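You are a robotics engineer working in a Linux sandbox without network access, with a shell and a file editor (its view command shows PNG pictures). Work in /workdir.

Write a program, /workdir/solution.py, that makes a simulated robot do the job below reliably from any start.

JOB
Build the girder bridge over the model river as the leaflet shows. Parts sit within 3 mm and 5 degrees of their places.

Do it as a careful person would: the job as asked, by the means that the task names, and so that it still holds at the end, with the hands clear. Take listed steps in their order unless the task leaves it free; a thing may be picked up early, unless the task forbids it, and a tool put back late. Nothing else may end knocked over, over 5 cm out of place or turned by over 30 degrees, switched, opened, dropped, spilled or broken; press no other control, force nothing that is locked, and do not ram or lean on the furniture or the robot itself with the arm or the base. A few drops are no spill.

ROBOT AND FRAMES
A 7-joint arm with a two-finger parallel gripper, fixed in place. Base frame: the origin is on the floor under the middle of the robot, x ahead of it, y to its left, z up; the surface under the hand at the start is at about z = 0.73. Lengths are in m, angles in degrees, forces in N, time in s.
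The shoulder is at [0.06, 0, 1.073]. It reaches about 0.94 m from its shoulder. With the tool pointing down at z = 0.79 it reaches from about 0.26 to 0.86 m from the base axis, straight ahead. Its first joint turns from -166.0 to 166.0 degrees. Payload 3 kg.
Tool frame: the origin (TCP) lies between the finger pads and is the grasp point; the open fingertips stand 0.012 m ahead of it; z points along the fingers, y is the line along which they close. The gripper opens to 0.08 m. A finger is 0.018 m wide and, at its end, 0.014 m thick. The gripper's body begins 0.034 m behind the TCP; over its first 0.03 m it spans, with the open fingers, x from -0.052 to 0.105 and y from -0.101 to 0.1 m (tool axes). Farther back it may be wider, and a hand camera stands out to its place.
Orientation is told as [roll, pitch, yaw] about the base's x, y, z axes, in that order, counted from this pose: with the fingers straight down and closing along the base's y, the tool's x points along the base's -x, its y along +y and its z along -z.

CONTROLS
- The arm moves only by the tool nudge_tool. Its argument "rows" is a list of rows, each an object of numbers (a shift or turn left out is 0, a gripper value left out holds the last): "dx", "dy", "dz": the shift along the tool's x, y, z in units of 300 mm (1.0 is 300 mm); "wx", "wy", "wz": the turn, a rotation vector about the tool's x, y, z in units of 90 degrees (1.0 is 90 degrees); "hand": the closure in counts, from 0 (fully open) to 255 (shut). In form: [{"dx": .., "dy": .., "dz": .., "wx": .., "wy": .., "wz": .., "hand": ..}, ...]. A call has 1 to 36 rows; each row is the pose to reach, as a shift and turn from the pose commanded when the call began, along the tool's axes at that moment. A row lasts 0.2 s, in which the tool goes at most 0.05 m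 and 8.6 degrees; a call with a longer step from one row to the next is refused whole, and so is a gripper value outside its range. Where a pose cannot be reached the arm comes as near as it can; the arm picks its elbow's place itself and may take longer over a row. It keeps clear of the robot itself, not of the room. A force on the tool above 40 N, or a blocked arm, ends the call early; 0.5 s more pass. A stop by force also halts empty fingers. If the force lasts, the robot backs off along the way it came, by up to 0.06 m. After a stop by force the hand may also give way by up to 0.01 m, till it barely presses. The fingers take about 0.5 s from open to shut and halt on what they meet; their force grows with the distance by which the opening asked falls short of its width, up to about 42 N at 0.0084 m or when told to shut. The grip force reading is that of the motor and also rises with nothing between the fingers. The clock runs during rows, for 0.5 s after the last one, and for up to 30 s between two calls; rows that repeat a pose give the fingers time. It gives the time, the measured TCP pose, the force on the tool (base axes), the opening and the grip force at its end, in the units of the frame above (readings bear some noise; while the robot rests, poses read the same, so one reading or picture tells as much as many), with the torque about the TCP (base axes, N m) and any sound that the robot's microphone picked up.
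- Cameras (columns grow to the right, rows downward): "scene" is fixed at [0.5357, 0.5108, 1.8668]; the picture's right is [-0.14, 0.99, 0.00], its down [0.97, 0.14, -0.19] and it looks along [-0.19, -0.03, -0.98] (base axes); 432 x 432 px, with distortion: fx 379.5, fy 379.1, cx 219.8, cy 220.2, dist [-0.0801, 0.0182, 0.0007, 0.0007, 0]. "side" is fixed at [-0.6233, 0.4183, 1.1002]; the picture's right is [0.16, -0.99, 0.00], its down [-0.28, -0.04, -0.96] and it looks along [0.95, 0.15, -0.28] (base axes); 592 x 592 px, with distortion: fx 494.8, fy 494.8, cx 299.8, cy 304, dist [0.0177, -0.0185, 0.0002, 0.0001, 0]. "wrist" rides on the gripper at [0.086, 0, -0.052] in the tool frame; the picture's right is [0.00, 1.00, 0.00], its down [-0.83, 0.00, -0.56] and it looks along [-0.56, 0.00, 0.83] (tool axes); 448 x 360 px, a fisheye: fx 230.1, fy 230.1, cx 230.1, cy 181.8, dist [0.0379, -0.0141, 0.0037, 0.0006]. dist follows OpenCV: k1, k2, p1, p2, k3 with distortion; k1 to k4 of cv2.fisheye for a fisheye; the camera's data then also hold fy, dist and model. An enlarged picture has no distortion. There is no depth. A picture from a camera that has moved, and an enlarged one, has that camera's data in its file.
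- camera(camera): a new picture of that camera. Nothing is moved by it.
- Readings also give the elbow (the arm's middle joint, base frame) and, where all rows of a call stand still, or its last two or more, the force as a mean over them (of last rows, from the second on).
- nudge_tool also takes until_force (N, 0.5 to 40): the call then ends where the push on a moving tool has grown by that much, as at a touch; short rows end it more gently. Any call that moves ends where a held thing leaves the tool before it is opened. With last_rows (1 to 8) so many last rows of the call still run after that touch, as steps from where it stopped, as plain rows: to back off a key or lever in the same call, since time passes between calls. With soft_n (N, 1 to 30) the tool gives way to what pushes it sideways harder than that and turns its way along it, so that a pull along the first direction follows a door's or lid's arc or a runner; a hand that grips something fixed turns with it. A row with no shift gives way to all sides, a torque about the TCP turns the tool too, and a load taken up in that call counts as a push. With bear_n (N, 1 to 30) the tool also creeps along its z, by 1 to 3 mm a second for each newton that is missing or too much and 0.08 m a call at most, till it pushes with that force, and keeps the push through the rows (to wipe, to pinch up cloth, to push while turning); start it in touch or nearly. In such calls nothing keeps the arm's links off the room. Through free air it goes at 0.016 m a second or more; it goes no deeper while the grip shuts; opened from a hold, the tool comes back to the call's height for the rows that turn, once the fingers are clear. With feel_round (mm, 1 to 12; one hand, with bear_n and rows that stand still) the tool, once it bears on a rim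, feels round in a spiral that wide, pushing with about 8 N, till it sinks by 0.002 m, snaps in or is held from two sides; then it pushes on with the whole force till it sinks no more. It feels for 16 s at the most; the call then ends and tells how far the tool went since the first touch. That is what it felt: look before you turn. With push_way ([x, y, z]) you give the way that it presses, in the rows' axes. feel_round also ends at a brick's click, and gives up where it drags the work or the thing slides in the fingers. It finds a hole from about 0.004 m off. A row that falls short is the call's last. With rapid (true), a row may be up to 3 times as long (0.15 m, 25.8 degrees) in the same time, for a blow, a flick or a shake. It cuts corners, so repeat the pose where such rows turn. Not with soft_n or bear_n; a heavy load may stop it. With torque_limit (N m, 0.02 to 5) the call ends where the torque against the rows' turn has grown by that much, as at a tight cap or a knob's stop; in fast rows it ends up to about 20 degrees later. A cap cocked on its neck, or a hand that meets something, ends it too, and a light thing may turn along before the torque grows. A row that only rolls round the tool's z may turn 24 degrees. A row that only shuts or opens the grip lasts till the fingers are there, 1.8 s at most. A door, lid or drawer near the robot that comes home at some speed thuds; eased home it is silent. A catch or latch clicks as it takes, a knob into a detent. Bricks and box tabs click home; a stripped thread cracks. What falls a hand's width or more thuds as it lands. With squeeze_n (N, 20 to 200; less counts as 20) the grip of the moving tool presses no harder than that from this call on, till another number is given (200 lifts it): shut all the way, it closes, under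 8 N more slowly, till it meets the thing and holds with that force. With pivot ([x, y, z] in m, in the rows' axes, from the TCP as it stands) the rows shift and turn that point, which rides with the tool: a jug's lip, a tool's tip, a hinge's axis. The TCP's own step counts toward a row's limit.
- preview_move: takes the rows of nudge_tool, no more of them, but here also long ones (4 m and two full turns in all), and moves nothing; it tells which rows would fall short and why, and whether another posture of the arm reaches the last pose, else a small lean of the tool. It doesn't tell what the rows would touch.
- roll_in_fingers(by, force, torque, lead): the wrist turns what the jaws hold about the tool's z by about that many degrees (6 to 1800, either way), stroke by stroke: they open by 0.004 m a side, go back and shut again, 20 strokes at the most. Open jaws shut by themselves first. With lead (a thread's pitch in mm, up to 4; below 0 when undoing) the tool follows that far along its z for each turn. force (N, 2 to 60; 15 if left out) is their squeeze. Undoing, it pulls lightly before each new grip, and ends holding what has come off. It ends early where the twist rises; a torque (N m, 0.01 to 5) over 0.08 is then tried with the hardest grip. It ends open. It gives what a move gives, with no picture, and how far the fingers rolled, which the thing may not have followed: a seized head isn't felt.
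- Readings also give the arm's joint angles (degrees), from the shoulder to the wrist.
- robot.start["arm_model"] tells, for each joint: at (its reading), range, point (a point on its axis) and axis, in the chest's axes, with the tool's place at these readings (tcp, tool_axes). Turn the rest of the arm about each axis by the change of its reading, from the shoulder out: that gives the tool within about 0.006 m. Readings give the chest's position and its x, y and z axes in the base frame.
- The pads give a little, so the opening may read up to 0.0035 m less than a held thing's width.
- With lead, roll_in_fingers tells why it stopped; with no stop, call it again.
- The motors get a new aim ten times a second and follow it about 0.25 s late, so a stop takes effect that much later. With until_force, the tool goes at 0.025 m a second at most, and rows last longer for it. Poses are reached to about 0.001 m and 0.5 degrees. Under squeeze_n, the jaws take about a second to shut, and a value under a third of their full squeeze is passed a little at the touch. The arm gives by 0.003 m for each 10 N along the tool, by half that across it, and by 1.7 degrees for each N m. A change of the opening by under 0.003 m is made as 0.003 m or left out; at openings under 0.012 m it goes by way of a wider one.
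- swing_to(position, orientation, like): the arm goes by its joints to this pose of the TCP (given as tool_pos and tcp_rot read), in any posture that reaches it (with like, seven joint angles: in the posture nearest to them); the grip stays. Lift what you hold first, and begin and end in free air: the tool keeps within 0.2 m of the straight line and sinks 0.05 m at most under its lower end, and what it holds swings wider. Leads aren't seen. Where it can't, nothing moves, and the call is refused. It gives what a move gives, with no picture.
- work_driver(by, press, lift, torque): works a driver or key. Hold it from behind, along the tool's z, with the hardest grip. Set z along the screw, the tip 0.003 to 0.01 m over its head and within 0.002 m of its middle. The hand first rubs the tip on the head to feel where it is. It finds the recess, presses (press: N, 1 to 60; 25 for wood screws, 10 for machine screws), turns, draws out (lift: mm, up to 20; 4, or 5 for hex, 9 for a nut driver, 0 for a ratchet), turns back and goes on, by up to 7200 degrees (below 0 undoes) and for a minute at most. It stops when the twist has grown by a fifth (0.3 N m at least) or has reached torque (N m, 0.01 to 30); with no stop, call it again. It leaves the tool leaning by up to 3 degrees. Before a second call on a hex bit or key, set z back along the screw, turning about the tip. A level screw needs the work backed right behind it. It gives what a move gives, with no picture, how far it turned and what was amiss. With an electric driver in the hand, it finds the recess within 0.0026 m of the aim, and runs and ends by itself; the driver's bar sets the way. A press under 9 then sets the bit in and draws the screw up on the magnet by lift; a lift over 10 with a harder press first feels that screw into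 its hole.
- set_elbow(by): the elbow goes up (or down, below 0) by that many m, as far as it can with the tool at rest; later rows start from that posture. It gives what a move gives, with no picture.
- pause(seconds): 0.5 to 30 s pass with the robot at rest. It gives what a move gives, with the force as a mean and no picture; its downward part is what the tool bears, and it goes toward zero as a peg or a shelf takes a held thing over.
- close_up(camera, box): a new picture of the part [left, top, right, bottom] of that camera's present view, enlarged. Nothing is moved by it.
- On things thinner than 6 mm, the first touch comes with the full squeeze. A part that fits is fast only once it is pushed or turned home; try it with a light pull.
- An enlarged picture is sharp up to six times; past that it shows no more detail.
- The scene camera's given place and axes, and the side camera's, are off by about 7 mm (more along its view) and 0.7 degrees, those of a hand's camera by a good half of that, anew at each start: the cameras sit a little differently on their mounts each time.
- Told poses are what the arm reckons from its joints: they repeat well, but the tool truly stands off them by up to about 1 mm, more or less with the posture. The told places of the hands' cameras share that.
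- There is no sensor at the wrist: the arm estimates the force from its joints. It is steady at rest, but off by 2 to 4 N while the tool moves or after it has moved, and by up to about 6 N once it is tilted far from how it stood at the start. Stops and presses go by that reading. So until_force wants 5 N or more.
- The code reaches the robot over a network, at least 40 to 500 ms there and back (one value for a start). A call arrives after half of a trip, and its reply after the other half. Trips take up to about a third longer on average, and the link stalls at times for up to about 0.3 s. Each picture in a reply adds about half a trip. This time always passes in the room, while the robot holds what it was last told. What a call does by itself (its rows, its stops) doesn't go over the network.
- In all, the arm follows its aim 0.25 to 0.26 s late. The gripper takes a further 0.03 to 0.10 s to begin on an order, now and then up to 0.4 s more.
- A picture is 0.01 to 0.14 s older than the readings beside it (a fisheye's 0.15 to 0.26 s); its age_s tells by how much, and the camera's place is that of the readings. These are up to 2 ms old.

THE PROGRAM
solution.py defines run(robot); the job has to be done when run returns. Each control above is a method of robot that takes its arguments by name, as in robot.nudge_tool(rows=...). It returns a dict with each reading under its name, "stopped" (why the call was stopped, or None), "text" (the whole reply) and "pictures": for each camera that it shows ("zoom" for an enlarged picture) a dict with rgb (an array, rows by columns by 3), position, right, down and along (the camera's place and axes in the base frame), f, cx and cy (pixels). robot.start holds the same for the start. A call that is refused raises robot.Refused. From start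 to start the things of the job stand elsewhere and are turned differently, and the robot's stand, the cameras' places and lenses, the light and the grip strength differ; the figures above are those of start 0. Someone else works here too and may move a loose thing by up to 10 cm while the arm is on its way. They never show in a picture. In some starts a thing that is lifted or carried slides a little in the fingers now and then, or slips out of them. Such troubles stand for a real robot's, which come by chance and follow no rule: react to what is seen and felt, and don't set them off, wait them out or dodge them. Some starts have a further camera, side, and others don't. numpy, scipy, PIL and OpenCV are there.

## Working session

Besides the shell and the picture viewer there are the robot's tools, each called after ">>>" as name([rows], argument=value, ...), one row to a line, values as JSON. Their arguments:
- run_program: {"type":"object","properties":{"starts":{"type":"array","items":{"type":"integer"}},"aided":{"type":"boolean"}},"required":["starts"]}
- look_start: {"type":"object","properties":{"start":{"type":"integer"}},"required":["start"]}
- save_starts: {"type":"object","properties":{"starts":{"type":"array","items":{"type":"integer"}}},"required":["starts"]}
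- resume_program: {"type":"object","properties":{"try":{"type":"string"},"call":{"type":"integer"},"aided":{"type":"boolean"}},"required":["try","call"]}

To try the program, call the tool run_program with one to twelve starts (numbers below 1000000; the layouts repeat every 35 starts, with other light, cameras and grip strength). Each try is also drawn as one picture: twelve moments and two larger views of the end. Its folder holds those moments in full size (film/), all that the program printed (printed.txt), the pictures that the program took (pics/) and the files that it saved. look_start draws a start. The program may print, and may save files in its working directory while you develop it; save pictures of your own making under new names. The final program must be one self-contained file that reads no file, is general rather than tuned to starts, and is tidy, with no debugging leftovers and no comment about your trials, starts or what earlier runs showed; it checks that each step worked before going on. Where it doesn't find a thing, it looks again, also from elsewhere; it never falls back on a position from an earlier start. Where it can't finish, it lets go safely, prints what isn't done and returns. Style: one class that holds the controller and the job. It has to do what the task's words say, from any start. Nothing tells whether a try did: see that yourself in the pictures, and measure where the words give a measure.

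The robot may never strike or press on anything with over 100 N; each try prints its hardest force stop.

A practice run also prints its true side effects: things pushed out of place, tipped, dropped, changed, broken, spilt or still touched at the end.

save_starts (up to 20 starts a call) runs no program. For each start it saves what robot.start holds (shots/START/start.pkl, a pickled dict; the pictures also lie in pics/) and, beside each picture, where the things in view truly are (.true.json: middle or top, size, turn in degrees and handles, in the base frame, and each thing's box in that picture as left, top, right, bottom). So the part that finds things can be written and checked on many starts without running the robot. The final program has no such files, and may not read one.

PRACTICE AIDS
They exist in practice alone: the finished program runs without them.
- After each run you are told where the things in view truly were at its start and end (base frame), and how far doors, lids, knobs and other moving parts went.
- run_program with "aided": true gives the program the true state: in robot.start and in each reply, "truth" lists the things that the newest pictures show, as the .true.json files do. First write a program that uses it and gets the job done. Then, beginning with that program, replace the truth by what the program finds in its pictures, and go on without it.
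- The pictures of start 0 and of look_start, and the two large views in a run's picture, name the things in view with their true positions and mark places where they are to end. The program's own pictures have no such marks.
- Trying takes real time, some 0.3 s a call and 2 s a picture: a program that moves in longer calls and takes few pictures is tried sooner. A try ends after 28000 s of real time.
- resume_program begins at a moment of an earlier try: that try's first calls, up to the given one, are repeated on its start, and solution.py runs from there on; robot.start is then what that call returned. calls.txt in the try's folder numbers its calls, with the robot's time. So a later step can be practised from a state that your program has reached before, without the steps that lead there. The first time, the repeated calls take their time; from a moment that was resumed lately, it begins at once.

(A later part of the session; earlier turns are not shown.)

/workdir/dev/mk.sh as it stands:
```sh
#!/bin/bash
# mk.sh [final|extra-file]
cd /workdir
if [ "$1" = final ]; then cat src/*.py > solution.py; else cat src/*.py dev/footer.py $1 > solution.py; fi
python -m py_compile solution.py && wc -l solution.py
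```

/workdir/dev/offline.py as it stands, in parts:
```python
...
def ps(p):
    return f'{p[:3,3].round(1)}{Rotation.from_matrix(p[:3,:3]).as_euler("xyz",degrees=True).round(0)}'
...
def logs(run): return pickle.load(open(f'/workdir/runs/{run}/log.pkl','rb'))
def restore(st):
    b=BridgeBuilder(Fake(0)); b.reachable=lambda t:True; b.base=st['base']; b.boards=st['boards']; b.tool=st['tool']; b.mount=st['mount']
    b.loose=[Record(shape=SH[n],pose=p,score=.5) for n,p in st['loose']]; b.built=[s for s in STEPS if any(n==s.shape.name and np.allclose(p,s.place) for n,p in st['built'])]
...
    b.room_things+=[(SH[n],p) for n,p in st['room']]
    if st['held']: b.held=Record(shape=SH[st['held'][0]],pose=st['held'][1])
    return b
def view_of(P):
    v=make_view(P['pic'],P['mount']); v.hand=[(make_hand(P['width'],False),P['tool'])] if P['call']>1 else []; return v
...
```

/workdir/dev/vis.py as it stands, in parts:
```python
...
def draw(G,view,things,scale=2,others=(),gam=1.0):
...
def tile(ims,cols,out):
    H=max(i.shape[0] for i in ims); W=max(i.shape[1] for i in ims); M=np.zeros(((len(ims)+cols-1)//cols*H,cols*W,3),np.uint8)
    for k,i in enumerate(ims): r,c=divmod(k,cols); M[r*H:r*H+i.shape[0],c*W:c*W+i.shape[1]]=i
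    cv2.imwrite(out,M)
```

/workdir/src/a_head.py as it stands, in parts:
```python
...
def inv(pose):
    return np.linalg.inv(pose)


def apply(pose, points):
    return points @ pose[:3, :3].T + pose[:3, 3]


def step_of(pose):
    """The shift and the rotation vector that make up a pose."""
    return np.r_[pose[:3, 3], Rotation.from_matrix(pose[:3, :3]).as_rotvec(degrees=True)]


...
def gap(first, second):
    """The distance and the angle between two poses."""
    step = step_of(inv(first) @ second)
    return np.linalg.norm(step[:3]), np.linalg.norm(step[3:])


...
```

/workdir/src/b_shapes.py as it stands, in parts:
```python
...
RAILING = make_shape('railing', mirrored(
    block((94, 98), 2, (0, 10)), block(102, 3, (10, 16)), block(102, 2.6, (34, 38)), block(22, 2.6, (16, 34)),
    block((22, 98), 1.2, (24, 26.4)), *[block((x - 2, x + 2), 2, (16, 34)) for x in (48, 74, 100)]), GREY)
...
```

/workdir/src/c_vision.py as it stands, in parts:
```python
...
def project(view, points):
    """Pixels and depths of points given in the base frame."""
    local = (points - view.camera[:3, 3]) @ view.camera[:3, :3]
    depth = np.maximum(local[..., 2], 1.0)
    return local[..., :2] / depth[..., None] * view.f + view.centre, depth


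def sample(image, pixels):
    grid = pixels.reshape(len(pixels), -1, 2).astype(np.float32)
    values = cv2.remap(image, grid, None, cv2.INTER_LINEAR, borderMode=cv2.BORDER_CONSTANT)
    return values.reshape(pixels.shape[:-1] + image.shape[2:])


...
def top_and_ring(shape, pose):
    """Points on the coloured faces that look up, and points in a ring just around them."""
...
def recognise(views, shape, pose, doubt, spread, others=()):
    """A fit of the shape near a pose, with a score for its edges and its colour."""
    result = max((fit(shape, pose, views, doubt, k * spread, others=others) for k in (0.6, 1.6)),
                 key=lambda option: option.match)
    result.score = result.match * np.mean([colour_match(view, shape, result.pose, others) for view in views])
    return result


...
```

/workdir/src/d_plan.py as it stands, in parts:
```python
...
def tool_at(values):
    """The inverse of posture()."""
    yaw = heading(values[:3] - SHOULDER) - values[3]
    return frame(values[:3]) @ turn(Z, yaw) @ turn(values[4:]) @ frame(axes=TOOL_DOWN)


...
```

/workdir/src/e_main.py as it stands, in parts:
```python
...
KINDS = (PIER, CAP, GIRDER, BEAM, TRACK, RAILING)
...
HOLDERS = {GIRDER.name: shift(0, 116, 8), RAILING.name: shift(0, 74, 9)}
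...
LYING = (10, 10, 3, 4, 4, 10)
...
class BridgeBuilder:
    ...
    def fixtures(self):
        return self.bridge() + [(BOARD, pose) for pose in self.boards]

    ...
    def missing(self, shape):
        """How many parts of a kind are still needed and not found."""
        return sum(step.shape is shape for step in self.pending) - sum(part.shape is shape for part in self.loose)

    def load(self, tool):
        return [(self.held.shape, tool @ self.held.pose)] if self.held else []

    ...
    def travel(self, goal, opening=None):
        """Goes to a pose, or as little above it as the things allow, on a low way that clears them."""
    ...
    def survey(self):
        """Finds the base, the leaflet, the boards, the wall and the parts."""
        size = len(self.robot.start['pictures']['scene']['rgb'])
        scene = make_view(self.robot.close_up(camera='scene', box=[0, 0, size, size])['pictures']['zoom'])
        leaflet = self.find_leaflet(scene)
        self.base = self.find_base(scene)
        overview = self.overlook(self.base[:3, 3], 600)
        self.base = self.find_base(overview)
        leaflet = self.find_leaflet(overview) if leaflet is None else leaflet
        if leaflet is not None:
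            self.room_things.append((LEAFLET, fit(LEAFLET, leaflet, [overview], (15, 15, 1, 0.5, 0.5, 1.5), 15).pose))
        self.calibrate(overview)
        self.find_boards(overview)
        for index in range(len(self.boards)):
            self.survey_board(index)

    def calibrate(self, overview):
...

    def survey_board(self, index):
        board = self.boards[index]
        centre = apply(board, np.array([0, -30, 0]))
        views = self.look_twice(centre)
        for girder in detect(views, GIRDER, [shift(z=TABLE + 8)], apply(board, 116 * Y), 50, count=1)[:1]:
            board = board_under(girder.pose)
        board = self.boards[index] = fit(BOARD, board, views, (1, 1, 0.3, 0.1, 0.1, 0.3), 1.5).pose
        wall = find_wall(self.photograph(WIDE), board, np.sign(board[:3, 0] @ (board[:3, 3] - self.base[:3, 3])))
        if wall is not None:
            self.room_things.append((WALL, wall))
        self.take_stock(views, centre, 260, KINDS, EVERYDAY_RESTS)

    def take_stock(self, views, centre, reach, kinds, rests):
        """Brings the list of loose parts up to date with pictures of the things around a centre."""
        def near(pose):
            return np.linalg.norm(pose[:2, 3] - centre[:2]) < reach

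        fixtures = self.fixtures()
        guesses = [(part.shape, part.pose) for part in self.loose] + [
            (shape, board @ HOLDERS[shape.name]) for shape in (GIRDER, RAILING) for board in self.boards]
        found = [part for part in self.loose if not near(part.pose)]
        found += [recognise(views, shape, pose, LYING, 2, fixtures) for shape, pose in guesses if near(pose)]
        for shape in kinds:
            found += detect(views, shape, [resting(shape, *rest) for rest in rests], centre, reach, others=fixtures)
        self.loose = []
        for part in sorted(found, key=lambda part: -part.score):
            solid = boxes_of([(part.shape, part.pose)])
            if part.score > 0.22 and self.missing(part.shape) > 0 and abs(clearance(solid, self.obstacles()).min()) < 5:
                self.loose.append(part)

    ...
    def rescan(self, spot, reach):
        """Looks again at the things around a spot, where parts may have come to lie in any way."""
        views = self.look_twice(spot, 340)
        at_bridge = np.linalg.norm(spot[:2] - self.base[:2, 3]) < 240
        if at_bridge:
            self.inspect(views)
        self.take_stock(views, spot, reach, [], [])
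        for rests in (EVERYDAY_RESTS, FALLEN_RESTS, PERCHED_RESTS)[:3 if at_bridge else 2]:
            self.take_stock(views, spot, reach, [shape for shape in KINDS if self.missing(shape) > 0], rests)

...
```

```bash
            self.set_down(plans[0].goal if plans else self.held.origin)
        elif self.opening > 2:
            self.follow([self.tool] * 2, self.opening + 7)
        self.follow(blend(self.tool, self.above(self.tool, TABLE + 170), 20))
        if strain(self.tool) > 1:
            self.follow(blend(self.tool, frame(0.2 * (SHOULDER - self.tool[:3, 3])) @ self.tool))

    def recover(self):
        """After a mishap: frees the hand and looks at the place where it happened."""
        spot = self.focus[:3, 3]
        self.free_hand()
        self.rescan(spot, 200)

    def advance(self):
        """Takes the next part one transfer nearer to its place."""
        step = self.pending[0]
        if not any(part.shape is step.shape for part in self.loose):
            return self.search(step.shape)
        plan = self.approach(step)
        self.pick(plan)
        if plan.step:
            self.build_in(step, plan.goal)
        else:
            self.set_down(plan.goal)
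        if not self.pending:
            self.inspect(self.look_twice(self.base[:3, 3], 340))

    def build(self):
        action, troubles = self.advance, 0
        for _ in range(6 * len(STEPS)):
            try:
                action()
                action = self.advance
            except (RuntimeError, self.robot.Refused) as trouble:
                action, troubles = self.recover, troubles + 1
                print(f'Trouble: {trouble}.')
            if troubles > MOST_TROUBLES or (not self.pending and action == self.advance):
                break

    def run(self):
        for stage in (lambda: (self.survey(), self.build()), self.free_hand):
            try:
                stage()
            except (RuntimeError, self.robot.Refused) as trouble:
                print(f'Stopped: {trouble}.')
        print('Not built in: ' + ', '.join(step.shape.name for step in self.pending) if self.pending
              else 'The bridge is built.')


def run(robot):
    BridgeBuilder(robot).run()
E
python - <<'E'
s=open('/workdir/src/e_main.py').read()
s=s.replace('''

class BridgeBuilder:''','''
# Ways for a part to lie: its upward axis, the height of its lowest point and its tilt.
EVERYDAY_RESTS = [(Z, TABLE + 6), (Y, TABLE + 4), (Z, TABLE + 1, 12 * X), (Z, TABLE + 1, 12 * Y)]
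FALLEN_RESTS = [(up, TABLE + 6, tilt) for up in (Z, Y, -Z) for tilt in (0 * X, 25 * X, -25 * X, 15 * Y, -15 * Y)]
FALLEN_RESTS += [(X, TABLE + 6)]
PERCHED_RESTS = [(up, TABLE + height, tilt * Y) for up in (Z, Y, -Z) for height in range(15, 116, 20)
                 for tilt in (0, 15, -15, 35, -35) if height < 60 or abs(tilt) < 20]


def board_under(girder):
    """The board that holds a girder along its far side."""
    options = [levelled(girder) @ half @ shift(y=-116) for half in HALF_TURNS]
    return min(options, key=lambda pose: np.linalg.norm(pose[:3, 3] - SHOULDER))


def squared(pose, grasp):
    """A part's pose in the tool's frame once the jaws have squared and centred it."""
    pose = turn(np.degrees(np.cross(pose[:3, :3] @ np.round(grasp[:3, 1]), Y))) @ pose
    return shift(y=-apply(pose, grasp[:3, 3])[1]) @ pose


class BridgeBuilder:''')
# simpler height profile
s=s.replace('''        needed = heights + [pose[2, 3] for pose in poses]
        rank = np.arange(len(poses))
        levels = (needed - 28 * np.maximum(abs(rank - rank[:, None]) - 1, 0)).max(1)
        levels[heights == 0] = np.minimum(levels, needed + 400 * np.convolve(heights, [1] * 9)[4:-4])[heights == 0]
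        corners = [raised(pose, level - pose[2, 3]) for pose, level in zip(poses, levels)]
''','''        rank = np.arange(len(poses))
        ramps = heights - 25 * np.maximum(abs(rank - rank[:, None]) - 1, 0)
        corners = [raised(pose, height) for pose, height in zip(poses, ramps.max(1))]
''')
open('/workdir/src/e_main.py','w').write(s)
f=open('/workdir/dev/footer.py').read()
f=f.replace("if name in ('complete', 'search', 'set_down', 'recover'): _say('==', name, getattr(getattr(a[0], 'shape', a[0]), 'name', '') if a else '', len(b.built))",
"if name in ('search', 'set_down', 'recover', 'rescan'): _say('==', name, len(b.built))\n        if name == 'advance': _say('== complete', b.pending[0].shape.name, len(b.built))")
f=f.replace("('locate', 'check_base', 'check_hold', 'confirm', 'survey_board', 'calibrate', 'add_parts')","('locate', 'check_base', 'check_hold', 'sits_right', 'survey_board', 'calibrate', 'take_stock')")
f=f.replace("if name in ('locate', 'confirm') and best","if name in ('locate', 'sits_right') and best")
f=f.replace("if name == 'plan_for': _say(","if name == 'plan_for' and r: _say(")
f=f.replace("if name == 'survey':","if name in ('survey', 'rescan'):")
f=f.replace("            for s, p in b.room_things[1:] + [(BOARD, p) for p in b.boards]: _say(","            for s, p in (b.room_things[1:] + [(BOARD, p) for p in b.boards]) * (name == 'survey'): _say(")
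f=f.replace("('complete', 'search', 'set_down', 'recover', 'check_hold', 'check_base', 'locate', 'confirm', 'plan_for', 'calibrate', 'survey', 'survey_board', 'add_parts', 'pick', 'build_in', 'go')","('advance', 'search', 'rescan', 'set_down', 'recover', 'check_hold', 'check_base', 'locate', 'sits_right', 'plan_for', 'calibrate', 'survey', 'survey_board', 'take_stock', 'approach', 'pick', 'build_in', 'go')")
f=f.replace("where=_sys._getframe(2).f_code.co_name","where=_sys._getframe(2).f_code.co_name, t=_tm.time()-_T0")
f=f.replace("except RuntimeError as e:","except Exception as e:").replace("[round(x[3], 2) for x","[round(float(x[3]), 2) for x")
open('/workdir/dev/footer.py','w').write(f)
o=open('/workdir/dev/offline.py').read()
o=o.replace("b.board_under(p)","board_under(p)").replace("Record(shape=SH[n],pose=p) for","Record(shape=SH[n],pose=p,score=.5) for")
o=o.replace("    b.room_things+=[(SH","    b.pending=[s for s in STEPS if not any(s is t for t in b.built)]\n    b.room_things+=[(SH")
o=o.replace("for n in range(3):","for n in range(4):")
o=o.replace("""            try: plan=b.plan_for(part,step)
            except RuntimeError as e: out""","""            plan=b.plan_for(part,step)
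            if not plan: out""")
open('/workdir/dev/offline.py','w').write(o)
E
dev/mk.sh && time python dev/offline.py 3 8 14 31 0 2 19 21 26 34
```

```text
1342 solution.py
3 pi:0.3 FAIL:pier ca:0.8 ca:0.2 gi:1.1/p20 gi:0.3 cr:0.1 cr:0.0 cr:0.3 crS:11.5/p60 cr:2.0/p30 tr:1.3 ra:0.1 ra:0.3 10s
8 pi:0.2 pi:0.2 ca:0.1 ca:0.2 gi:0.1 gi:0.3 cr:0.6 cr:5.3 cr:0.1 cr:0.1 tr:1.2 ra:0.1 ra:0.3 6s
14 pi:0.4 pi:1.2/p20 ca:0.2 ca:0.2 gi:0.2 gi:2.8/p30 cr:5.2/p30 cr:0.3 cr:0.2 cr:0.2 tr:1.4 ra:0.3 ra:0.7/p10 4s
31 pi:0.2 pi:0.1 ca:0.3 ca:0.1 gi:0.2 gi:1.2/p20 cr:0.2 cr:0.3 cr:0.4 crS:11.2/p60 cr:1.8/p40 tr:1.3 ra:0.1 ra:0.1 5s
0 pi:0.3 piS:6.6/p55 pi:1.7/p30 ca:0.2 ca:0.2 gi:0.3 gi:3.1/p35 cr:0.2 cr:0.2 cr:0.3 cr:0.1 tr:1.4 ra:0.4 ra:1.1/p10 5s
2 pi:0.2 pi:0.1 ca:0.0 ca:5.0/p5 gi:0.9/p20 gi:3.5/p20 cr:0.2 cr:0.1 cr:0.1 cr:0.0 tr:1.2 ra:0.3 ra:0.7 2s
19 pi:0.2 pi:0.1 ca:0.1 ca:0.0 gi:0.2 gi:0.1 cr:0.1 cr:0.1 cr:0.1 cr:0.2 tr:6.3/p20 ra:0.3 ra:0.1 4s
21 pi:0.5 piS:7.9/p50 pi:1.7/p30 ca:0.9 ca:0.1 gi:0.2 gi:3.3/p30 cr:0.2 cr:0.1 cr:0.1 cr:0.2 tr:1.3 ra:0.1 ra:0.9/p10 7s
26 pi:0.1 pi:0.0 ca:4.2/p10 ca:1.0 gi:0.3 gi:1.8/p20 cr:0.4 cr:0.2 cr:0.2 cr:0.2 tr:1.3 ra:0.3 ra:0.3 2s
34 pi:0.4 piS:6.9/p50 pi:1.7/p30 ca:0.2 ca:0.3 gi:1.7/p20 gi:1.4/p20 cr:0.2 cr:3.6 cr:0.1 cr:0.1 tr:2.6 ra:0.1 ra:0.1 4s
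real	0m50.502s
user	0m49.479s
sys	0m0.267s
```

```bash
cd /workdir && cat > tmp/t1.py <<'E'
import sys; sys.path.insert(0,'dev')
from offline import *
for run in ('013_start4','013_start9'):
    P,F=logs(run); ids=[i for i,p in enumerate(P) if 'state' in p and p['where']=='survey_board'][:2]
    b=restore(P[ids[-1]]['state']); b.loose=[]
    for i in ids:
        v=view_of(P[i]); bd=min(b.boards,key=lambda p:gap(p,P[i]['tool'])[0]); t=time.time()
        b.take_stock([v],apply(bd,-30*Y),260,KINDS,EVERYDAY_RESTS); print(time.time()-t)
    for p in b.loose: print(p.shape.name,ps(p.pose),round(p.score,2),round(p.match,2))
    t=time.time(); b.tool=tool_at(np.r_[500,-300,800,0,0,0,0]); b.go=lambda poses,o:print(len(poses),[int(p[2,3]) for p in poses]); b.travel(tool_at(np.r_[450,350,760,90,0,0,0])); print(time.time()-t)
E
python tmp/t1.py
```

```text
9.137713193893433
8.798019886016846
track [657.7 204.6 737.8][  1.   0. -49.] 0.84 0.84
cross beam [195.1 602.4 739.8][ -1.  -1. 172.] 0.78 0.78
cross beam [198.  462.2 731.1][-1.  0.  9.] 0.78 0.78
cross beam [552.9 159.6 735.5][  -1.   -3. -139.] 0.77 0.77
girder [261.4 757.2 738.6][ -1.  -0. 130.] 0.74 0.75
cross beam [491.8 168.1 736. ][-1.  1. 44.] 0.73 0.73
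pier [161.9 737.6 739. ][  0.   0. -37.] 0.66 0.68
girder [737.9 275.5 738.5][  1.  -1. -49.] 0.65 0.7
pier [640.5  60.6 740.1][-0.  0. 41.] 0.63 0.69
cap [595.  111.6 736.5][-2.  1. 41.] 0.62 0.7
railing [714.1 254.5 739.8][-16.   0. 131.] 0.57 0.9
railing [650.  189.6 752. ][  3.   9. -49.] 0.44 0.54
24 [818, 818, 818, 818, 818, 818, 818, 818, 818, 818, 818, 818, 818, 818, 818, 818, 818, 818, 818, 818, 818, 818, 817, 817]
0.12235260009765625
9.01607346534729
8.32175898551941
track [708.6 236.6 738.3][  2.   0. -46.] 0.84 0.85
cross beam [323.5 602.4 739.2][-1. -0. 33.] 0.81 0.81
cross beam [606.5 185.7 735.5][  -1.   -3. -135.] 0.79 0.79
cross beam [150.4 713.8 743.7][ -4.  10. 131.] 0.76 0.76
cross beam [525.3 191.2 736.9][   1.   -1. -108.] 0.74 0.74
pier [159.2 600.6 739.5][ -0.   1. 109.] 0.71 0.73
girder [346.4 748.2 739. ][ -1.  -0. 138.] 0.68 0.76
girder [784.8 311.5 739.1][  0.  -0. -46.] 0.63 0.72
pier [709.1  92.2 738.7][  -0.    0. -173.] 0.63 0.71
cap [651.3 140.  735.7][-3.  1. 44.] 0.57 0.71
railing [754.2 298.6 735.1][-15.  -1. 135.] 0.47 0.83
railing [740.5 294.5 747.5][ -1.   7. 133.] 0.42 0.53
cap [181.9 760.1 733.3][ -2.   8. 144.] 0.4 0.59
24 [818, 818, 818, 818, 818, 818, 818, 818, 818, 818, 818, 818, 818, 818, 818, 818, 818, 818, 818, 818, 818, 818, 817, 817]
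0.06846785545349121
```

```bash
cd /workdir && cat > tmp/t2.py <<'E'
import sys; sys.path.insert(0,'dev')
from offline import *
ims=[]
for run in ('013_start4','013_start9','013_start2','013_start11','013_start5'):
    P,F=logs(run); ids=[i for i,p in enumerate(P) if 'state' in p and p['where']=='survey_board'][:2]
    b=restore(P[ids[-1]]['state'])
    for i in ids:
        v=view_of(P[i]); bd=min(b.boards,key=lambda p:gap(p,P[i]['tool'])[0])
        r=recognise([v],RAILING,bd@HOLDERS['railing'],(1,1,.5,1,1,.3),1.5,b.fixtures()); r2=recognise([v],RAILING,bd@HOLDERS['railing'],LYING,2,b.fixtures())
        top,ring=top_and_ring(RAILING,r.pose); t=sample(v.tints,project(v,top)[0][None])[0]
        print(run,round(r.match,2),round(r.score,2),step_of(inv(bd@HOLDERS['railing'])@r.pose).round(1),'|',round(r2.match,2),round(r2.score,2),step_of(inv(bd@HOLDERS['railing'])@r2.pose).round(1),np.median(t,0))
        if len(ims)<4: ims.append(draw(G,v,[],1))
tile(ims,4,'tmp/a.png')
E
python tmp/t2.py
```

```text
013_start4 0.51 0.43 [ 0.4  0.2  0.  -0.4  0.2 -0.1] | 0.51 0.42 [ 0.6 -0.   0.3 -0.8 -0.3 -0.3] [-0.18  0.33  0.36]
013_start4 0.62 0.6 [-0.1  0.6  0.1 -0.  -0.2  0. ] | 0.63 0.61 [ 0.1  0.6  0.6  0.1 -1.4 -0.3] [-0.2   0.32  0.52]
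013_start9 0.4 0.35 [ 0.3  0.8  0.1  0.2 -0.2  0. ] | 0.4 0.35 [ 0.4  0.4  0.8  0.2 -0.7 -0.2] [-0.15  0.27  0.37]
013_start9 0.62 0.59 [ 0.5  0.5  0.   0.2 -0.2 -0. ] | 0.63 0.59 [ 0.7  0.7 -0.4  0.3 -1.  -0.2] [-0.21  0.33  0.58]
013_start2 0.4 0.34 [ 0.3  1.   0.1  0.2 -0.3  0. ] | 0.4 0.33 [ 0.5  1.6  0.   1.  -1.1 -0.4] [-0.19  0.32  0.29]
013_start2 0.59 0.57 [ 0.2  1.1  0.  -0.  -0.1  0. ] | 0.59 0.57 [ 0.2  1.2 -0.3 -0.1 -0.2 -0. ] [-0.18  0.32  0.37]
013_start11 0.56 0.49 [ 0.4  0.8 -0.   0.1 -0.1 -0. ] | 0.56 0.49 [ 0.7  1.  -1.7 -0.3  0.2  0. ] [-0.16  0.32  0.34]
013_start11 0.62 0.57 [ 0.2  1.   0.   0.4 -0.1  0. ] | 0.62 0.57 [ 0.3  1.2 -0.1  0.6 -0.4 -0.1] [-0.23  0.36  0.54]
013_start5 0.4 0.35 [ 0.4  0.8  0.   0.1 -0.1 -0. ] | 0.4 0.35 [ 0.4  1.2 -0.8  0.1  0.1  0.1] [-0.14  0.29  0.34]
013_start5 0.57 0.52 [ 0.   0.8  0.  -0.2 -0.1 -0. ] | 0.57 0.52 [ 0.2  1.  -0.8 -0.4 -0.7 -0.2] [-0.19  0.34  0.5 ]
```

View /workdir/tmp/a.png

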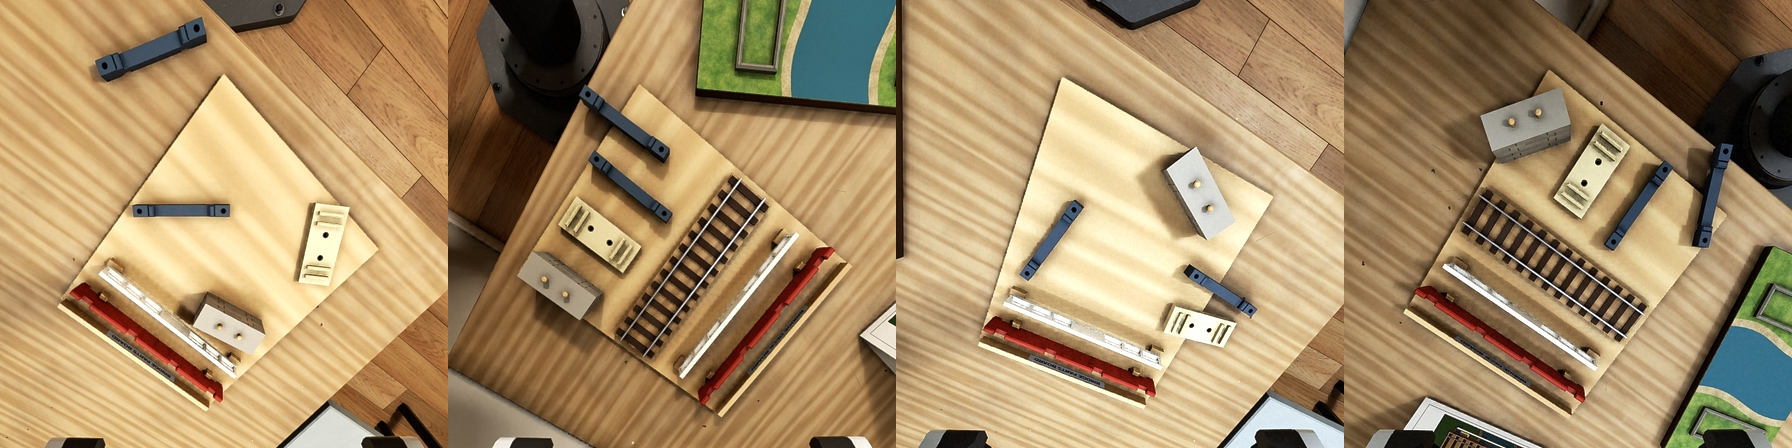

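```bash
cd /workdir && python - <<'E'
s=open('src/e_main.py').read()
s=s.replace('''        for index in range(len(self.boards)):
            self.survey_board(index)
''','''        surveyed = [self.survey_board(index) for index in range(len(self.boards))]
        kinds = self.missing_kinds()
        for views, centre in surveyed:
            self.take_stock(views, centre, 260, kinds, EVERYDAY_RESTS)
''')
s=s.replace('''        self.take_stock(views, centre, 260, KINDS, EVERYDAY_RESTS)
''','''        self.take_stock(views, centre, 260)
        return views, centre
''')
s=s.replace('def take_stock(self, views, centre, reach, kinds, rests):','def take_stock(self, views, centre, reach, kinds=(), rests=()):')
s=s.replace('self.take_stock(views, spot, reach, [], [])','self.take_stock(views, spot, reach)')
s=s.replace('[shape for shape in KINDS if self.missing(shape) > 0], rests)','self.missing_kinds(), rests)')
s=s.replace('''    def load(self, tool):''','''    def missing_kinds(self):
        return [shape for shape in KINDS if self.missing(shape) > 0]

    def load(self, tool):''')
s=s.replace('''    def survey_board(self, index):
''','''    def survey_board(self, index):
        """Measures a board, what stands in its holders and the wall beside it; gives the pictures and their centre."""
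''')
open('src/e_main.py','w').write(s)
E
dev/mk.sh
```

```text
1349 solution.py
```

>>> run_program(starts=[72,73,74,77,78,79,80,81,82,84,101,91], aided=true)

```text
start 72: the program ran to its end; ended at 690 s after 359 calls; force stops 0; side effects: none; picture: runs/014_start72/film.png
truly, at the start (base frame, m): river base middle [0.496, 0.458, 0.742], turned 21.0 degrees; stone pier middle [0.174, 0.758, 0.763], turned -71.0 degrees; pier cap middle [0.082, 0.615, 0.738], turned 42.0 degrees; plate girder middle [0.368, 0.755, 0.757], turned -45.0 degrees; cross beam middle [0.298, 0.629, 0.748], turned -53.0 degrees; cross beam middle [0.194, 0.636, 0.748], turned 40.0 degrees; bridge railing middle [0.338, 0.726, 0.758], turned -45.0 degrees; stone pier middle [0.719, 0.069, 0.764], turned 7.0 degrees; pier cap middle [0.625, 0.121, 0.746], turned 166.0 degrees; plate girder middle [0.767, 0.342, 0.757], turned -39.0 degrees; cross beam middle [0.605, 0.197, 0.748], turned -39.0 degrees; cross beam middle [0.538, 0.213, 0.748], turned 134.0 degrees; bridge railing middle [0.74, 0.309, 0.758], turned -39.0 degrees; track deck middle [0.699, 0.259, 0.747], turned -39.0 degrees
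truly, at the end (base frame, m): river base middle [0.496, 0.458, 0.742], turned 21.0 degrees; stone pier middle [0.418, 0.427, 0.773], turned -159.0 degrees; pier cap middle [0.575, 0.489, 0.8], turned 21.0 degrees; plate girder middle [0.487, 0.486, 0.815], turned 22.0 degrees; cross beam middle [0.408, 0.423, 0.831], turned -158.0 degrees; cross beam middle [0.527, 0.47, 0.831], turned 22.0 degrees; bridge railing middle [0.481, 0.499, 0.85], turned 22.0 degrees; stone pier middle [0.576, 0.489, 0.773], turned 21.0 degrees; pier cap middle [0.418, 0.427, 0.8], turned -160.0 degrees; plate girder middle [0.508, 0.43, 0.815], turned 21.0 degrees; cross beam middle [0.468, 0.446, 0.831], turned 21.0 degrees; cross beam middle [0.587, 0.493, 0.831], turned -159.0 degrees; bridge railing middle [0.514, 0.416, 0.85], turned -158.0 degrees; track deck middle [0.497, 0.458, 0.838], turned 21.0 degrees; bridge leaflet middle [0.761, 0.668, 0.863], turned -44.0 degrees; bridge deck board middle [0.694, 0.252, 0.743], turned -39.0 degrees
Trouble: the railing does not seem to sit right.
Trouble: the railing does not go home.
The bridge is built.

start 73: the simulator could not run this start; take another

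start 74: the simulator could not run this start; take another

start 77: the simulator could not run this start; take another

start 78: the program ran to its end; ended at 616 s after 300 calls; force stops 0; side effects: none; picture: runs/014_start78/film.png
truly, at the start (base frame, m): river base middle [0.268, 0.432, 0.742], turned 29.0 degrees; stone pier middle [-0.016, 0.751, 0.765], turned -68.0 degrees; pier cap middle [0.004, 0.624, 0.746], turned -71.0 degrees; plate girder middle [0.144, 0.746, 0.757], turned -48.0 degrees; cross beam middle [0.136, 0.615, 0.748], turned 32.0 degrees; cross beam middle [0.097, 0.531, 0.747], turned -72.0 degrees; bridge railing middle [0.112, 0.718, 0.758], turned -48.0 degrees; stone pier middle [0.47, 0.109, 0.765], turned 133.0 degrees; pier cap middle [0.312, 0.196, 0.746], turned 141.0 degrees; plate girder middle [0.541, 0.339, 0.757], turned -33.0 degrees; cross beam middle [0.433, 0.141, 0.748], turned 142.0 degrees; cross beam middle [0.525, 0.419, 0.74], turned 67.0 degrees; bridge railing middle [0.518, 0.304, 0.758], turned -33.0 degrees; track deck middle [0.482, 0.249, 0.747], turned -33.0 degrees; bridge deck board middle [0.477, 0.242, 0.743], turned -33.0 degrees
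truly, at the end (base frame, m): river base middle [0.268, 0.432, 0.742], turned 29.0 degrees; stone pier middle [0.193, 0.391, 0.773], turned -152.0 degrees; pier cap middle [0.193, 0.391, 0.8], turned -151.0 degrees; plate girder middle [0.253, 0.459, 0.815], turned -151.0 degrees; cross beam middle [0.184, 0.387, 0.831], turned 29.0 degrees; cross beam middle [0.296, 0.449, 0.831], turned -151.0 degrees; bridge railing middle [0.246, 0.473, 0.85], turned -152.0 degrees; stone pier middle [0.342, 0.473, 0.773], turned -151.0 degrees; pier cap middle [0.342, 0.473, 0.8], turned -151.0 degrees; plate girder middle [0.282, 0.407, 0.815], turned 29.0 degrees; cross beam middle [0.24, 0.418, 0.831], turned -151.0 degrees; cross beam middle [0.352, 0.479, 0.831], turned -151.0 degrees; bridge railing middle [0.289, 0.394, 0.85], turned 29.0 degrees; track deck middle [0.268, 0.434, 0.838], turned 29.0 degrees; bridge leaflet middle [0.598, 0.658, 0.863], turned -49.0 degrees; bridge parts board middle [0.061, 0.672, 0.743], turned -48.0 degrees
Trouble: the pier is not where it was.
Trouble: the railing is not where it was.
The bridge is built.

start 79: the program did not end by itself; ended at 38 s after 27 calls; force stops 0; side effects: none; picture: runs/014_start79/film.png
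truly, at the start (base frame, m): river base middle [0.482, 0.413, 0.742], turned 57.0 degrees; stone pier middle [0.158, 0.603, 0.765], turned -161.0 degrees; pier cap middle [0.181, 0.76, 0.746], turned -126.0 degrees; plate girder middle [0.346, 0.748, 0.757], turned -42.0 degrees; cross beam middle [0.147, 0.719, 0.748], turned 41.0 degrees; cross beam middle [0.323, 0.603, 0.748], turned 123.0 degrees; bridge railing middle [0.318, 0.717, 0.758], turned -42.0 degrees; stone pier middle [0.708, 0.093, 0.765], turned -84.0 degrees; pier cap middle [0.651, 0.142, 0.746], turned -46.0 degrees; plate girder middle [0.785, 0.311, 0.757], turned -46.0 degrees; cross beam middle [0.607, 0.187, 0.748], turned -46.0 degrees; cross beam middle [0.525, 0.193, 0.748], turned 161.0 degrees; bridge railing middle [0.755, 0.282, 0.758], turned -46.0 degrees; track deck middle [0.708, 0.237, 0.747], turned -46.0 degrees; bridge deck board middle [0.701, 0.231, 0.743], turned -46.0 degrees
truly, at the end (base frame, m): river base middle [0.482, 0.413, 0.742], turned 57.0 degrees; stone pier middle [0.158, 0.603, 0.765], turned -161.0 degrees; pier cap middle [0.181, 0.76, 0.746], turned -126.0 degrees; plate girder middle [0.346, 0.748, 0.757], turned -42.0 degrees; cross beam middle [0.147, 0.719, 0.748], turned 41.0 degrees; cross beam middle [0.323, 0.603, 0.748], turned 123.0 degrees; bridge railing middle [0.318, 0.717, 0.758], turned -42.0 degrees; stone pier middle [0.708, 0.093, 0.765], turned -84.0 degrees; pier cap middle [0.651, 0.142, 0.746], turned -46.0 degrees; plate girder middle [0.785, 0.311, 0.757], turned -46.0 degrees; cross beam middle [0.607, 0.187, 0.748], turned -46.0 degrees; cross beam middle [0.525, 0.193, 0.748], turned 161.0 degrees; bridge railing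 middle [0.755, 0.282, 0.758], turned -46.0 degrees; track deck middle [0.708, 0.237, 0.747], turned -46.0 degrees; bridge deck board middle [0.701, 0.231, 0.743], turned -46.0 degrees

start 80: the program ran to its end; ended at 847 s after 496 calls; force stops 0; side effects: none; picture: runs/014_start80/film.png
truly, at the start (base frame, m): river base middle [0.381, 0.417, 0.742], turned -36.0 degrees; stone pier middle [0.063, 0.68, 0.765], turned 167.0 degrees; pier cap middle [0.189, 0.567, 0.746], turned -119.0 degrees; plate girder middle [0.214, 0.677, 0.757], turned -49.0 degrees; cross beam middle [0.032, 0.6, 0.748], turned -146.0 degrees; cross beam middle [0.143, 0.472, 0.748], turned 67.0 degrees; bridge railing middle [0.182, 0.649, 0.758], turned -49.0 degrees; stone pier middle [0.62, 0.01, 0.765], turned 46.0 degrees; pier cap middle [0.553, -0.047, 0.746], turned 79.0 degrees; plate girder middle [0.633, 0.229, 0.757], turned -37.0 degrees; cross beam middle [0.476, 0.079, 0.748], turned -37.0 degrees; cross beam middle [0.395, 0.143, 0.746], turned -84.0 degrees; bridge railing middle [0.607, 0.196, 0.758], turned -37.0 degrees; track deck middle [0.568, 0.144, 0.747], turned -37.0 degrees; bridge deck board middle [0.563, 0.137, 0.743], turned -37.0 degrees
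truly, at the end (base frame, m): river base middle [0.381, 0.417, 0.742], turned -36.0 degrees; stone pier middle [0.312, 0.467, 0.773], turned 144.0 degrees; pier cap middle [0.449, 0.366, 0.8], turned 143.0 degrees; plate girder middle [0.399, 0.441, 0.815], turned -37.0 degrees; cross beam middle [0.355, 0.437, 0.831], turned 144.0 degrees; cross beam middle [0.304, 0.475, 0.831], turned -36.0 degrees; bridge railing middle [0.355, 0.381, 0.85], turned -37.0 degrees; stone pier middle [0.449, 0.366, 0.773], turned 143.0 degrees; pier cap middle [0.312, 0.468, 0.8], turned 143.0 degrees; plate girder middle [0.363, 0.393, 0.815], turned -37.0 degrees; cross beam middle [0.407, 0.398, 0.831], turned -36.0 degrees; cross beam middle [0.458, 0.36, 0.831], turned -36.0 degrees; bridge railing middle [0.408, 0.453, 0.85], turned -37.0 degrees; track deck middle [0.381, 0.417, 0.838], turned -37.0 degrees; bridge leaflet middle [0.62, 0.614, 0.863], turned -46.0 degrees; bridge parts board middle [0.127, 0.6, 0.743], turned -49.0 degrees
Trouble: the railing does not go home.
The bridge is built.

start 81: the simulator could not run this start; take another

start 82: the program ran to its end; ended at 503 s after 306 calls; force stops 0; side effects: none; picture: runs/014_start82/film.png
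truly, at the start (base frame, m): river base middle [0.414, 0.363, 0.742], turned -120.0 degrees; stone pier middle [0.158, 0.632, 0.765], turned 99.0 degrees; pier cap middle [0.073, 0.569, 0.746], turned 66.0 degrees; plate girder middle [0.329, 0.653, 0.757], turned -49.0 degrees; cross beam middle [0.179, 0.525, 0.748], turned 134.0 degrees; cross beam middle [0.204, 0.429, 0.748], turned 130.0 degrees; bridge railing middle [0.298, 0.626, 0.758], turned -49.0 degrees; stone pier middle [0.647, 0.032, 0.765], turned -37.0 degrees; pier cap middle [0.592, 0.074, 0.746], turned -37.0 degrees; plate girder middle [0.699, 0.261, 0.757], turned -37.0 degrees; cross beam middle [0.523, 0.086, 0.748], turned -68.0 degrees; cross beam middle [0.485, 0.137, 0.748], turned 153.0 degrees; bridge railing middle [0.674, 0.228, 0.758], turned -37.0 degrees; track deck middle [0.634, 0.176, 0.747], turned -37.0 degrees; bridge deck board middle [0.629, 0.169, 0.743], turned -37.0 degrees
truly, at the end (base frame, m): river base middle [0.414, 0.363, 0.742], turned -120.0 degrees; stone pier middle [0.456, 0.436, 0.773], turned 60.0 degrees; pier cap middle [0.372, 0.289, 0.8], turned 60.0 degrees; plate girder middle [0.388, 0.378, 0.815], turned -120.0 degrees; cross beam middle [0.429, 0.391, 0.831], turned 59.0 degrees; cross beam middle [0.461, 0.446, 0.831], turned -121.0 degrees; bridge railing middle [0.375, 0.386, 0.85], turned -120.0 degrees; stone pier middle [0.371, 0.289, 0.773], turned 60.0 degrees; pier cap middle [0.455, 0.437, 0.8], turned 60.0 degrees; plate girder middle [0.439, 0.347, 0.815], turned 60.0 degrees; cross beam middle [0.397, 0.335, 0.831], turned 59.0 degrees; cross beam middle [0.366, 0.279, 0.831], turned -121.0 degrees; bridge railing middle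 [0.456, 0.347, 0.85], turned 61.0 degrees; track deck middle [0.413, 0.363, 0.838], turned -120.0 degrees; bridge leaflet middle [0.672, 0.564, 0.863], turned -46.0 degrees; bridge deck board middle [0.629, 0.169, 0.743], turned -37.0 degrees
Trouble: the pier does not seem to sit right.
Trouble: the railing is not where it was.
Trouble: the railing does not seem to sit right.
The bridge is built.

start 84: the simulator could not run this start; take another

start 101: the program ran to its end; ended at 397 s after 188 calls; force stops 0; side effects: none; picture: runs/014_start101/film.png
truly, at the start (base frame, m): river base middle [0.466, 0.444, 0.742], turned -43.0 degrees; stone pier middle [0.145, 0.569, 0.765], turned 18.0 degrees; pier cap middle [0.281, 0.574, 0.746], turned 83.0 degrees; plate girder middle [0.3, 0.753, 0.757], turned -41.0 degrees; cross beam middle [0.208, 0.489, 0.748], turned -27.0 degrees; cross beam middle [0.14, 0.786, 0.736], turned 132.0 degrees; bridge railing middle [0.273, 0.721, 0.758], turned -41.0 degrees; stone pier middle [0.653, 0.036, 0.765], turned 57.0 degrees; pier cap middle [0.593, 0.11, 0.746], turned -47.0 degrees; plate girder middle [0.73, 0.277, 0.757], turned -47.0 degrees; cross beam middle [0.493, 0.147, 0.748], turned 39.0 degrees; cross beam middle [0.513, 0.222, 0.748], turned -162.0 degrees; bridge railing middle [0.7, 0.249, 0.758], turned -47.0 degrees; track deck middle [0.652, 0.204, 0.747], turned -47.0 degrees; bridge deck board middle [0.645, 0.198, 0.743], turned -47.0 degrees
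truly, at the end (base frame, m): river base middle [0.466, 0.444, 0.742], turned -43.0 degrees; stone pier middle [0.528, 0.386, 0.773], turned -43.0 degrees; pier cap middle [0.281, 0.574, 0.746], turned 83.0 degrees; plate girder middle [0.3, 0.753, 0.757], turned -41.0 degrees; cross beam middle [0.208, 0.489, 0.748], turned -27.0 degrees; cross beam middle [0.14, 0.786, 0.736], turned 132.0 degrees; bridge railing middle [0.273, 0.721, 0.758], turned -41.0 degrees; stone pier middle [0.551, 0.313, 0.761], turned 137.0 degrees; pier cap middle [0.593, 0.11, 0.746], turned -47.0 degrees; plate girder middle [0.73, 0.277, 0.757], turned -47.0 degrees; cross beam middle [0.493, 0.147, 0.748], turned 39.0 degrees; cross beam middle [0.513, 0.222, 0.748], turned -162.0 degrees; bridge railing middle [0.7, 0.249, 0.758], turned -47.0 degrees; track deck middle [0.652, 0.204, 0.747], turned -47.0 degrees; bridge deck board middle [0.645, 0.198, 0.743], turned -47.0 degrees; bridge leaflet middle [0.697, 0.643, 0.863], turned -40.0 degrees
Trouble: the pier has slipped from the fingers.
Trouble: the pier is not where it was.
Trouble: there is no way to grip the pier.
Trouble: there is no way to grip the pier.
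Trouble: there is no way to grip the pier.
Trouble: there is no way to grip the pier.
Trouble: there is no way to grip the pier.
Trouble: there is no way to grip the pier.
Trouble: there is no way to grip the pier.
Trouble: there is no way to grip the pier.
Trouble: there is no way to grip the pier.
Trouble: there is no way to grip the pier.
Trouble: there is no way to grip the pier.
Trouble: there is no way to grip the pier.
Trouble: there is no way to grip the pier.
Not built in: pier, cap, cap, girder, girder, cross beam, cross beam, cross beam, cross beam, track, railing, railing

start 91: the program ran to its end; ended at 1057 s after 575 calls; force stops 0; side effects: none; picture: runs/014_start91/film.png
truly, at the start (base frame, m): river base middle [0.427, 0.55, 0.742], turned -45.0 degrees; stone pier middle [-0.027, 0.76, 0.763], turned 86.0 degrees; pier cap middle [0.107, 0.771, 0.746], turned 60.0 degrees; plate girder middle [0.227, 0.817, 0.757], turned -44.0 degrees; cross beam middle [0.18, 0.611, 0.748], turned -11.0 degrees; cross beam middle [0.037, 0.651, 0.748], turned 119.0 degrees; bridge railing middle [0.198, 0.787, 0.758], turned -44.0 degrees; stone pier middle [0.641, 0.097, 0.746], turned 150.0 degrees; pier cap middle [0.517, 0.166, 0.746], turned -102.0 degrees; plate girder middle [0.664, 0.379, 0.757], turned -42.0 degrees; cross beam middle [0.494, 0.244, 0.748], turned -42.0 degrees; cross beam middle [0.456, 0.279, 0.748], turned -42.0 degrees; bridge railing middle [0.635, 0.348, 0.758], turned -42.0 degrees; track deck middle [0.592, 0.3, 0.747], turned -42.0 degrees; bridge parts board middle [0.146, 0.734, 0.743], turned -44.0 degrees
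truly, at the end (base frame, m): river base middle [0.427, 0.55, 0.742], turned -45.0 degrees; stone pier middle [0.487, 0.49, 0.773], turned -45.0 degrees; pier cap middle [0.366, 0.61, 0.8], turned -45.0 degrees; plate girder middle [0.405, 0.529, 0.815], turned -45.0 degrees; cross beam middle [0.404, 0.573, 0.831], turned 135.0 degrees; cross beam middle [0.359, 0.619, 0.831], turned 135.0 degrees; bridge railing middle [0.473, 0.567, 0.85], turned -45.0 degrees; stone pier middle [0.367, 0.61, 0.773], turned 135.0 degrees; pier cap middle [0.487, 0.49, 0.8], turned -45.0 degrees; plate girder middle [0.448, 0.571, 0.815], turned -45.0 degrees; cross beam middle [0.45, 0.528, 0.831], turned -45.0 degrees; cross beam middle [0.495, 0.483, 0.831], turned -45.0 degrees; bridge railing middle [0.634, 0.348, 0.758], turned -42.0 degrees; track deck middle [0.428, 0.55, 0.838], turned -45.0 degrees; bridge leaflet middle [0.632, 0.689, 0.863], turned -42.0 degrees; bridge deck board middle [0.584, 0.292, 0.743], turned -42.0 degrees
Trouble: the pier is not where it was.
Trouble: the cross beam has slipped from the fingers.
Trouble: the cross beam does not go home.
Trouble: the fingers did not close on the cross beam.
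Trouble: the cross beam is not where it was.
Trouble: the cross beam is not where it was.
Trouble: the railing does not seem to sit right.
Trouble: the railing is not where it was.
Trouble: the base is not where it was.
Trouble: there is no way to grip the railing.
Trouble: there is no way to grip the railing.
Trouble: there is no way to grip the railing.
Trouble: there is no way to grip the railing.
Trouble: there is no way to grip the railing.
Trouble: there is no way to grip the railing.
Not built in: railing
```

```bash
cd /workdir; ls runs | grep 014; for s in 73 74 77 79 81 84; do echo "## $s"; ls runs/014_start$s 2>/dev/null | tr '\n' ' '; tail -2 runs/014_start$s/log.txt | cut -c1-150; tail -3 runs/014_start$s/printed.txt; done 2>&1; dmesg 2>/dev/null | tail -5; cat /sys/fs/cgroup/memory.events /sys/fs/cgroup/memory.max /sys/fs/cgroup/memory.peak 2>/dev/null
```

```text
014_start101
014_start72
014_start73
014_start74
014_start77
014_start78
014_start79
014_start80
014_start81
014_start82
014_start84
014_start91
## 73
log.txt pics printed.txt solution.py [  284]   #28 pic 9 creep [-0.1 -0.4 -0.4 -0.1 -0.1 0]
[  292]   #29 pic 10 creep [0 -0.1 0 0 0 0]
## 74
log.txt pics printed.txt solution.py [   90]   #25 pic 9 creep [-0.2 -0.1 -0.1 0 0 0]
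[  283]   #26 pic 10 creep [0.1 0 0 0 0 0]
## 77
log.txt pics printed.txt solution.py [   91]   #27 pic 10 creep [0.4 0.9 0 -0.1 0 0]
[  283]   #28 pic 11 creep [0 0 0 0 0 0]
## 79
calls.txt film film.png log.txt pics printed.txt solution.py [   86]   #26 pic 9 creep [0 -0.8 0.6 0.1 0 -0.1]
[   88]   #27 pic 10 creep [0.1 0 0 0 0 0]
## 81
log.txt pics printed.txt solution.py [  275]   #27 pic 9 creep [0 0.3 -0.2 0.1 0 0]
[  282]   #28 pic 10 creep [0 0 0 0 0 0]
## 84
log.txt pics printed.txt solution.py [   96]   #29 pic 9 creep [0.2 0 -0.1 0 0 0.1]
[   98]   #30 pic 10 creep [0 0 0 0 0 0]
```

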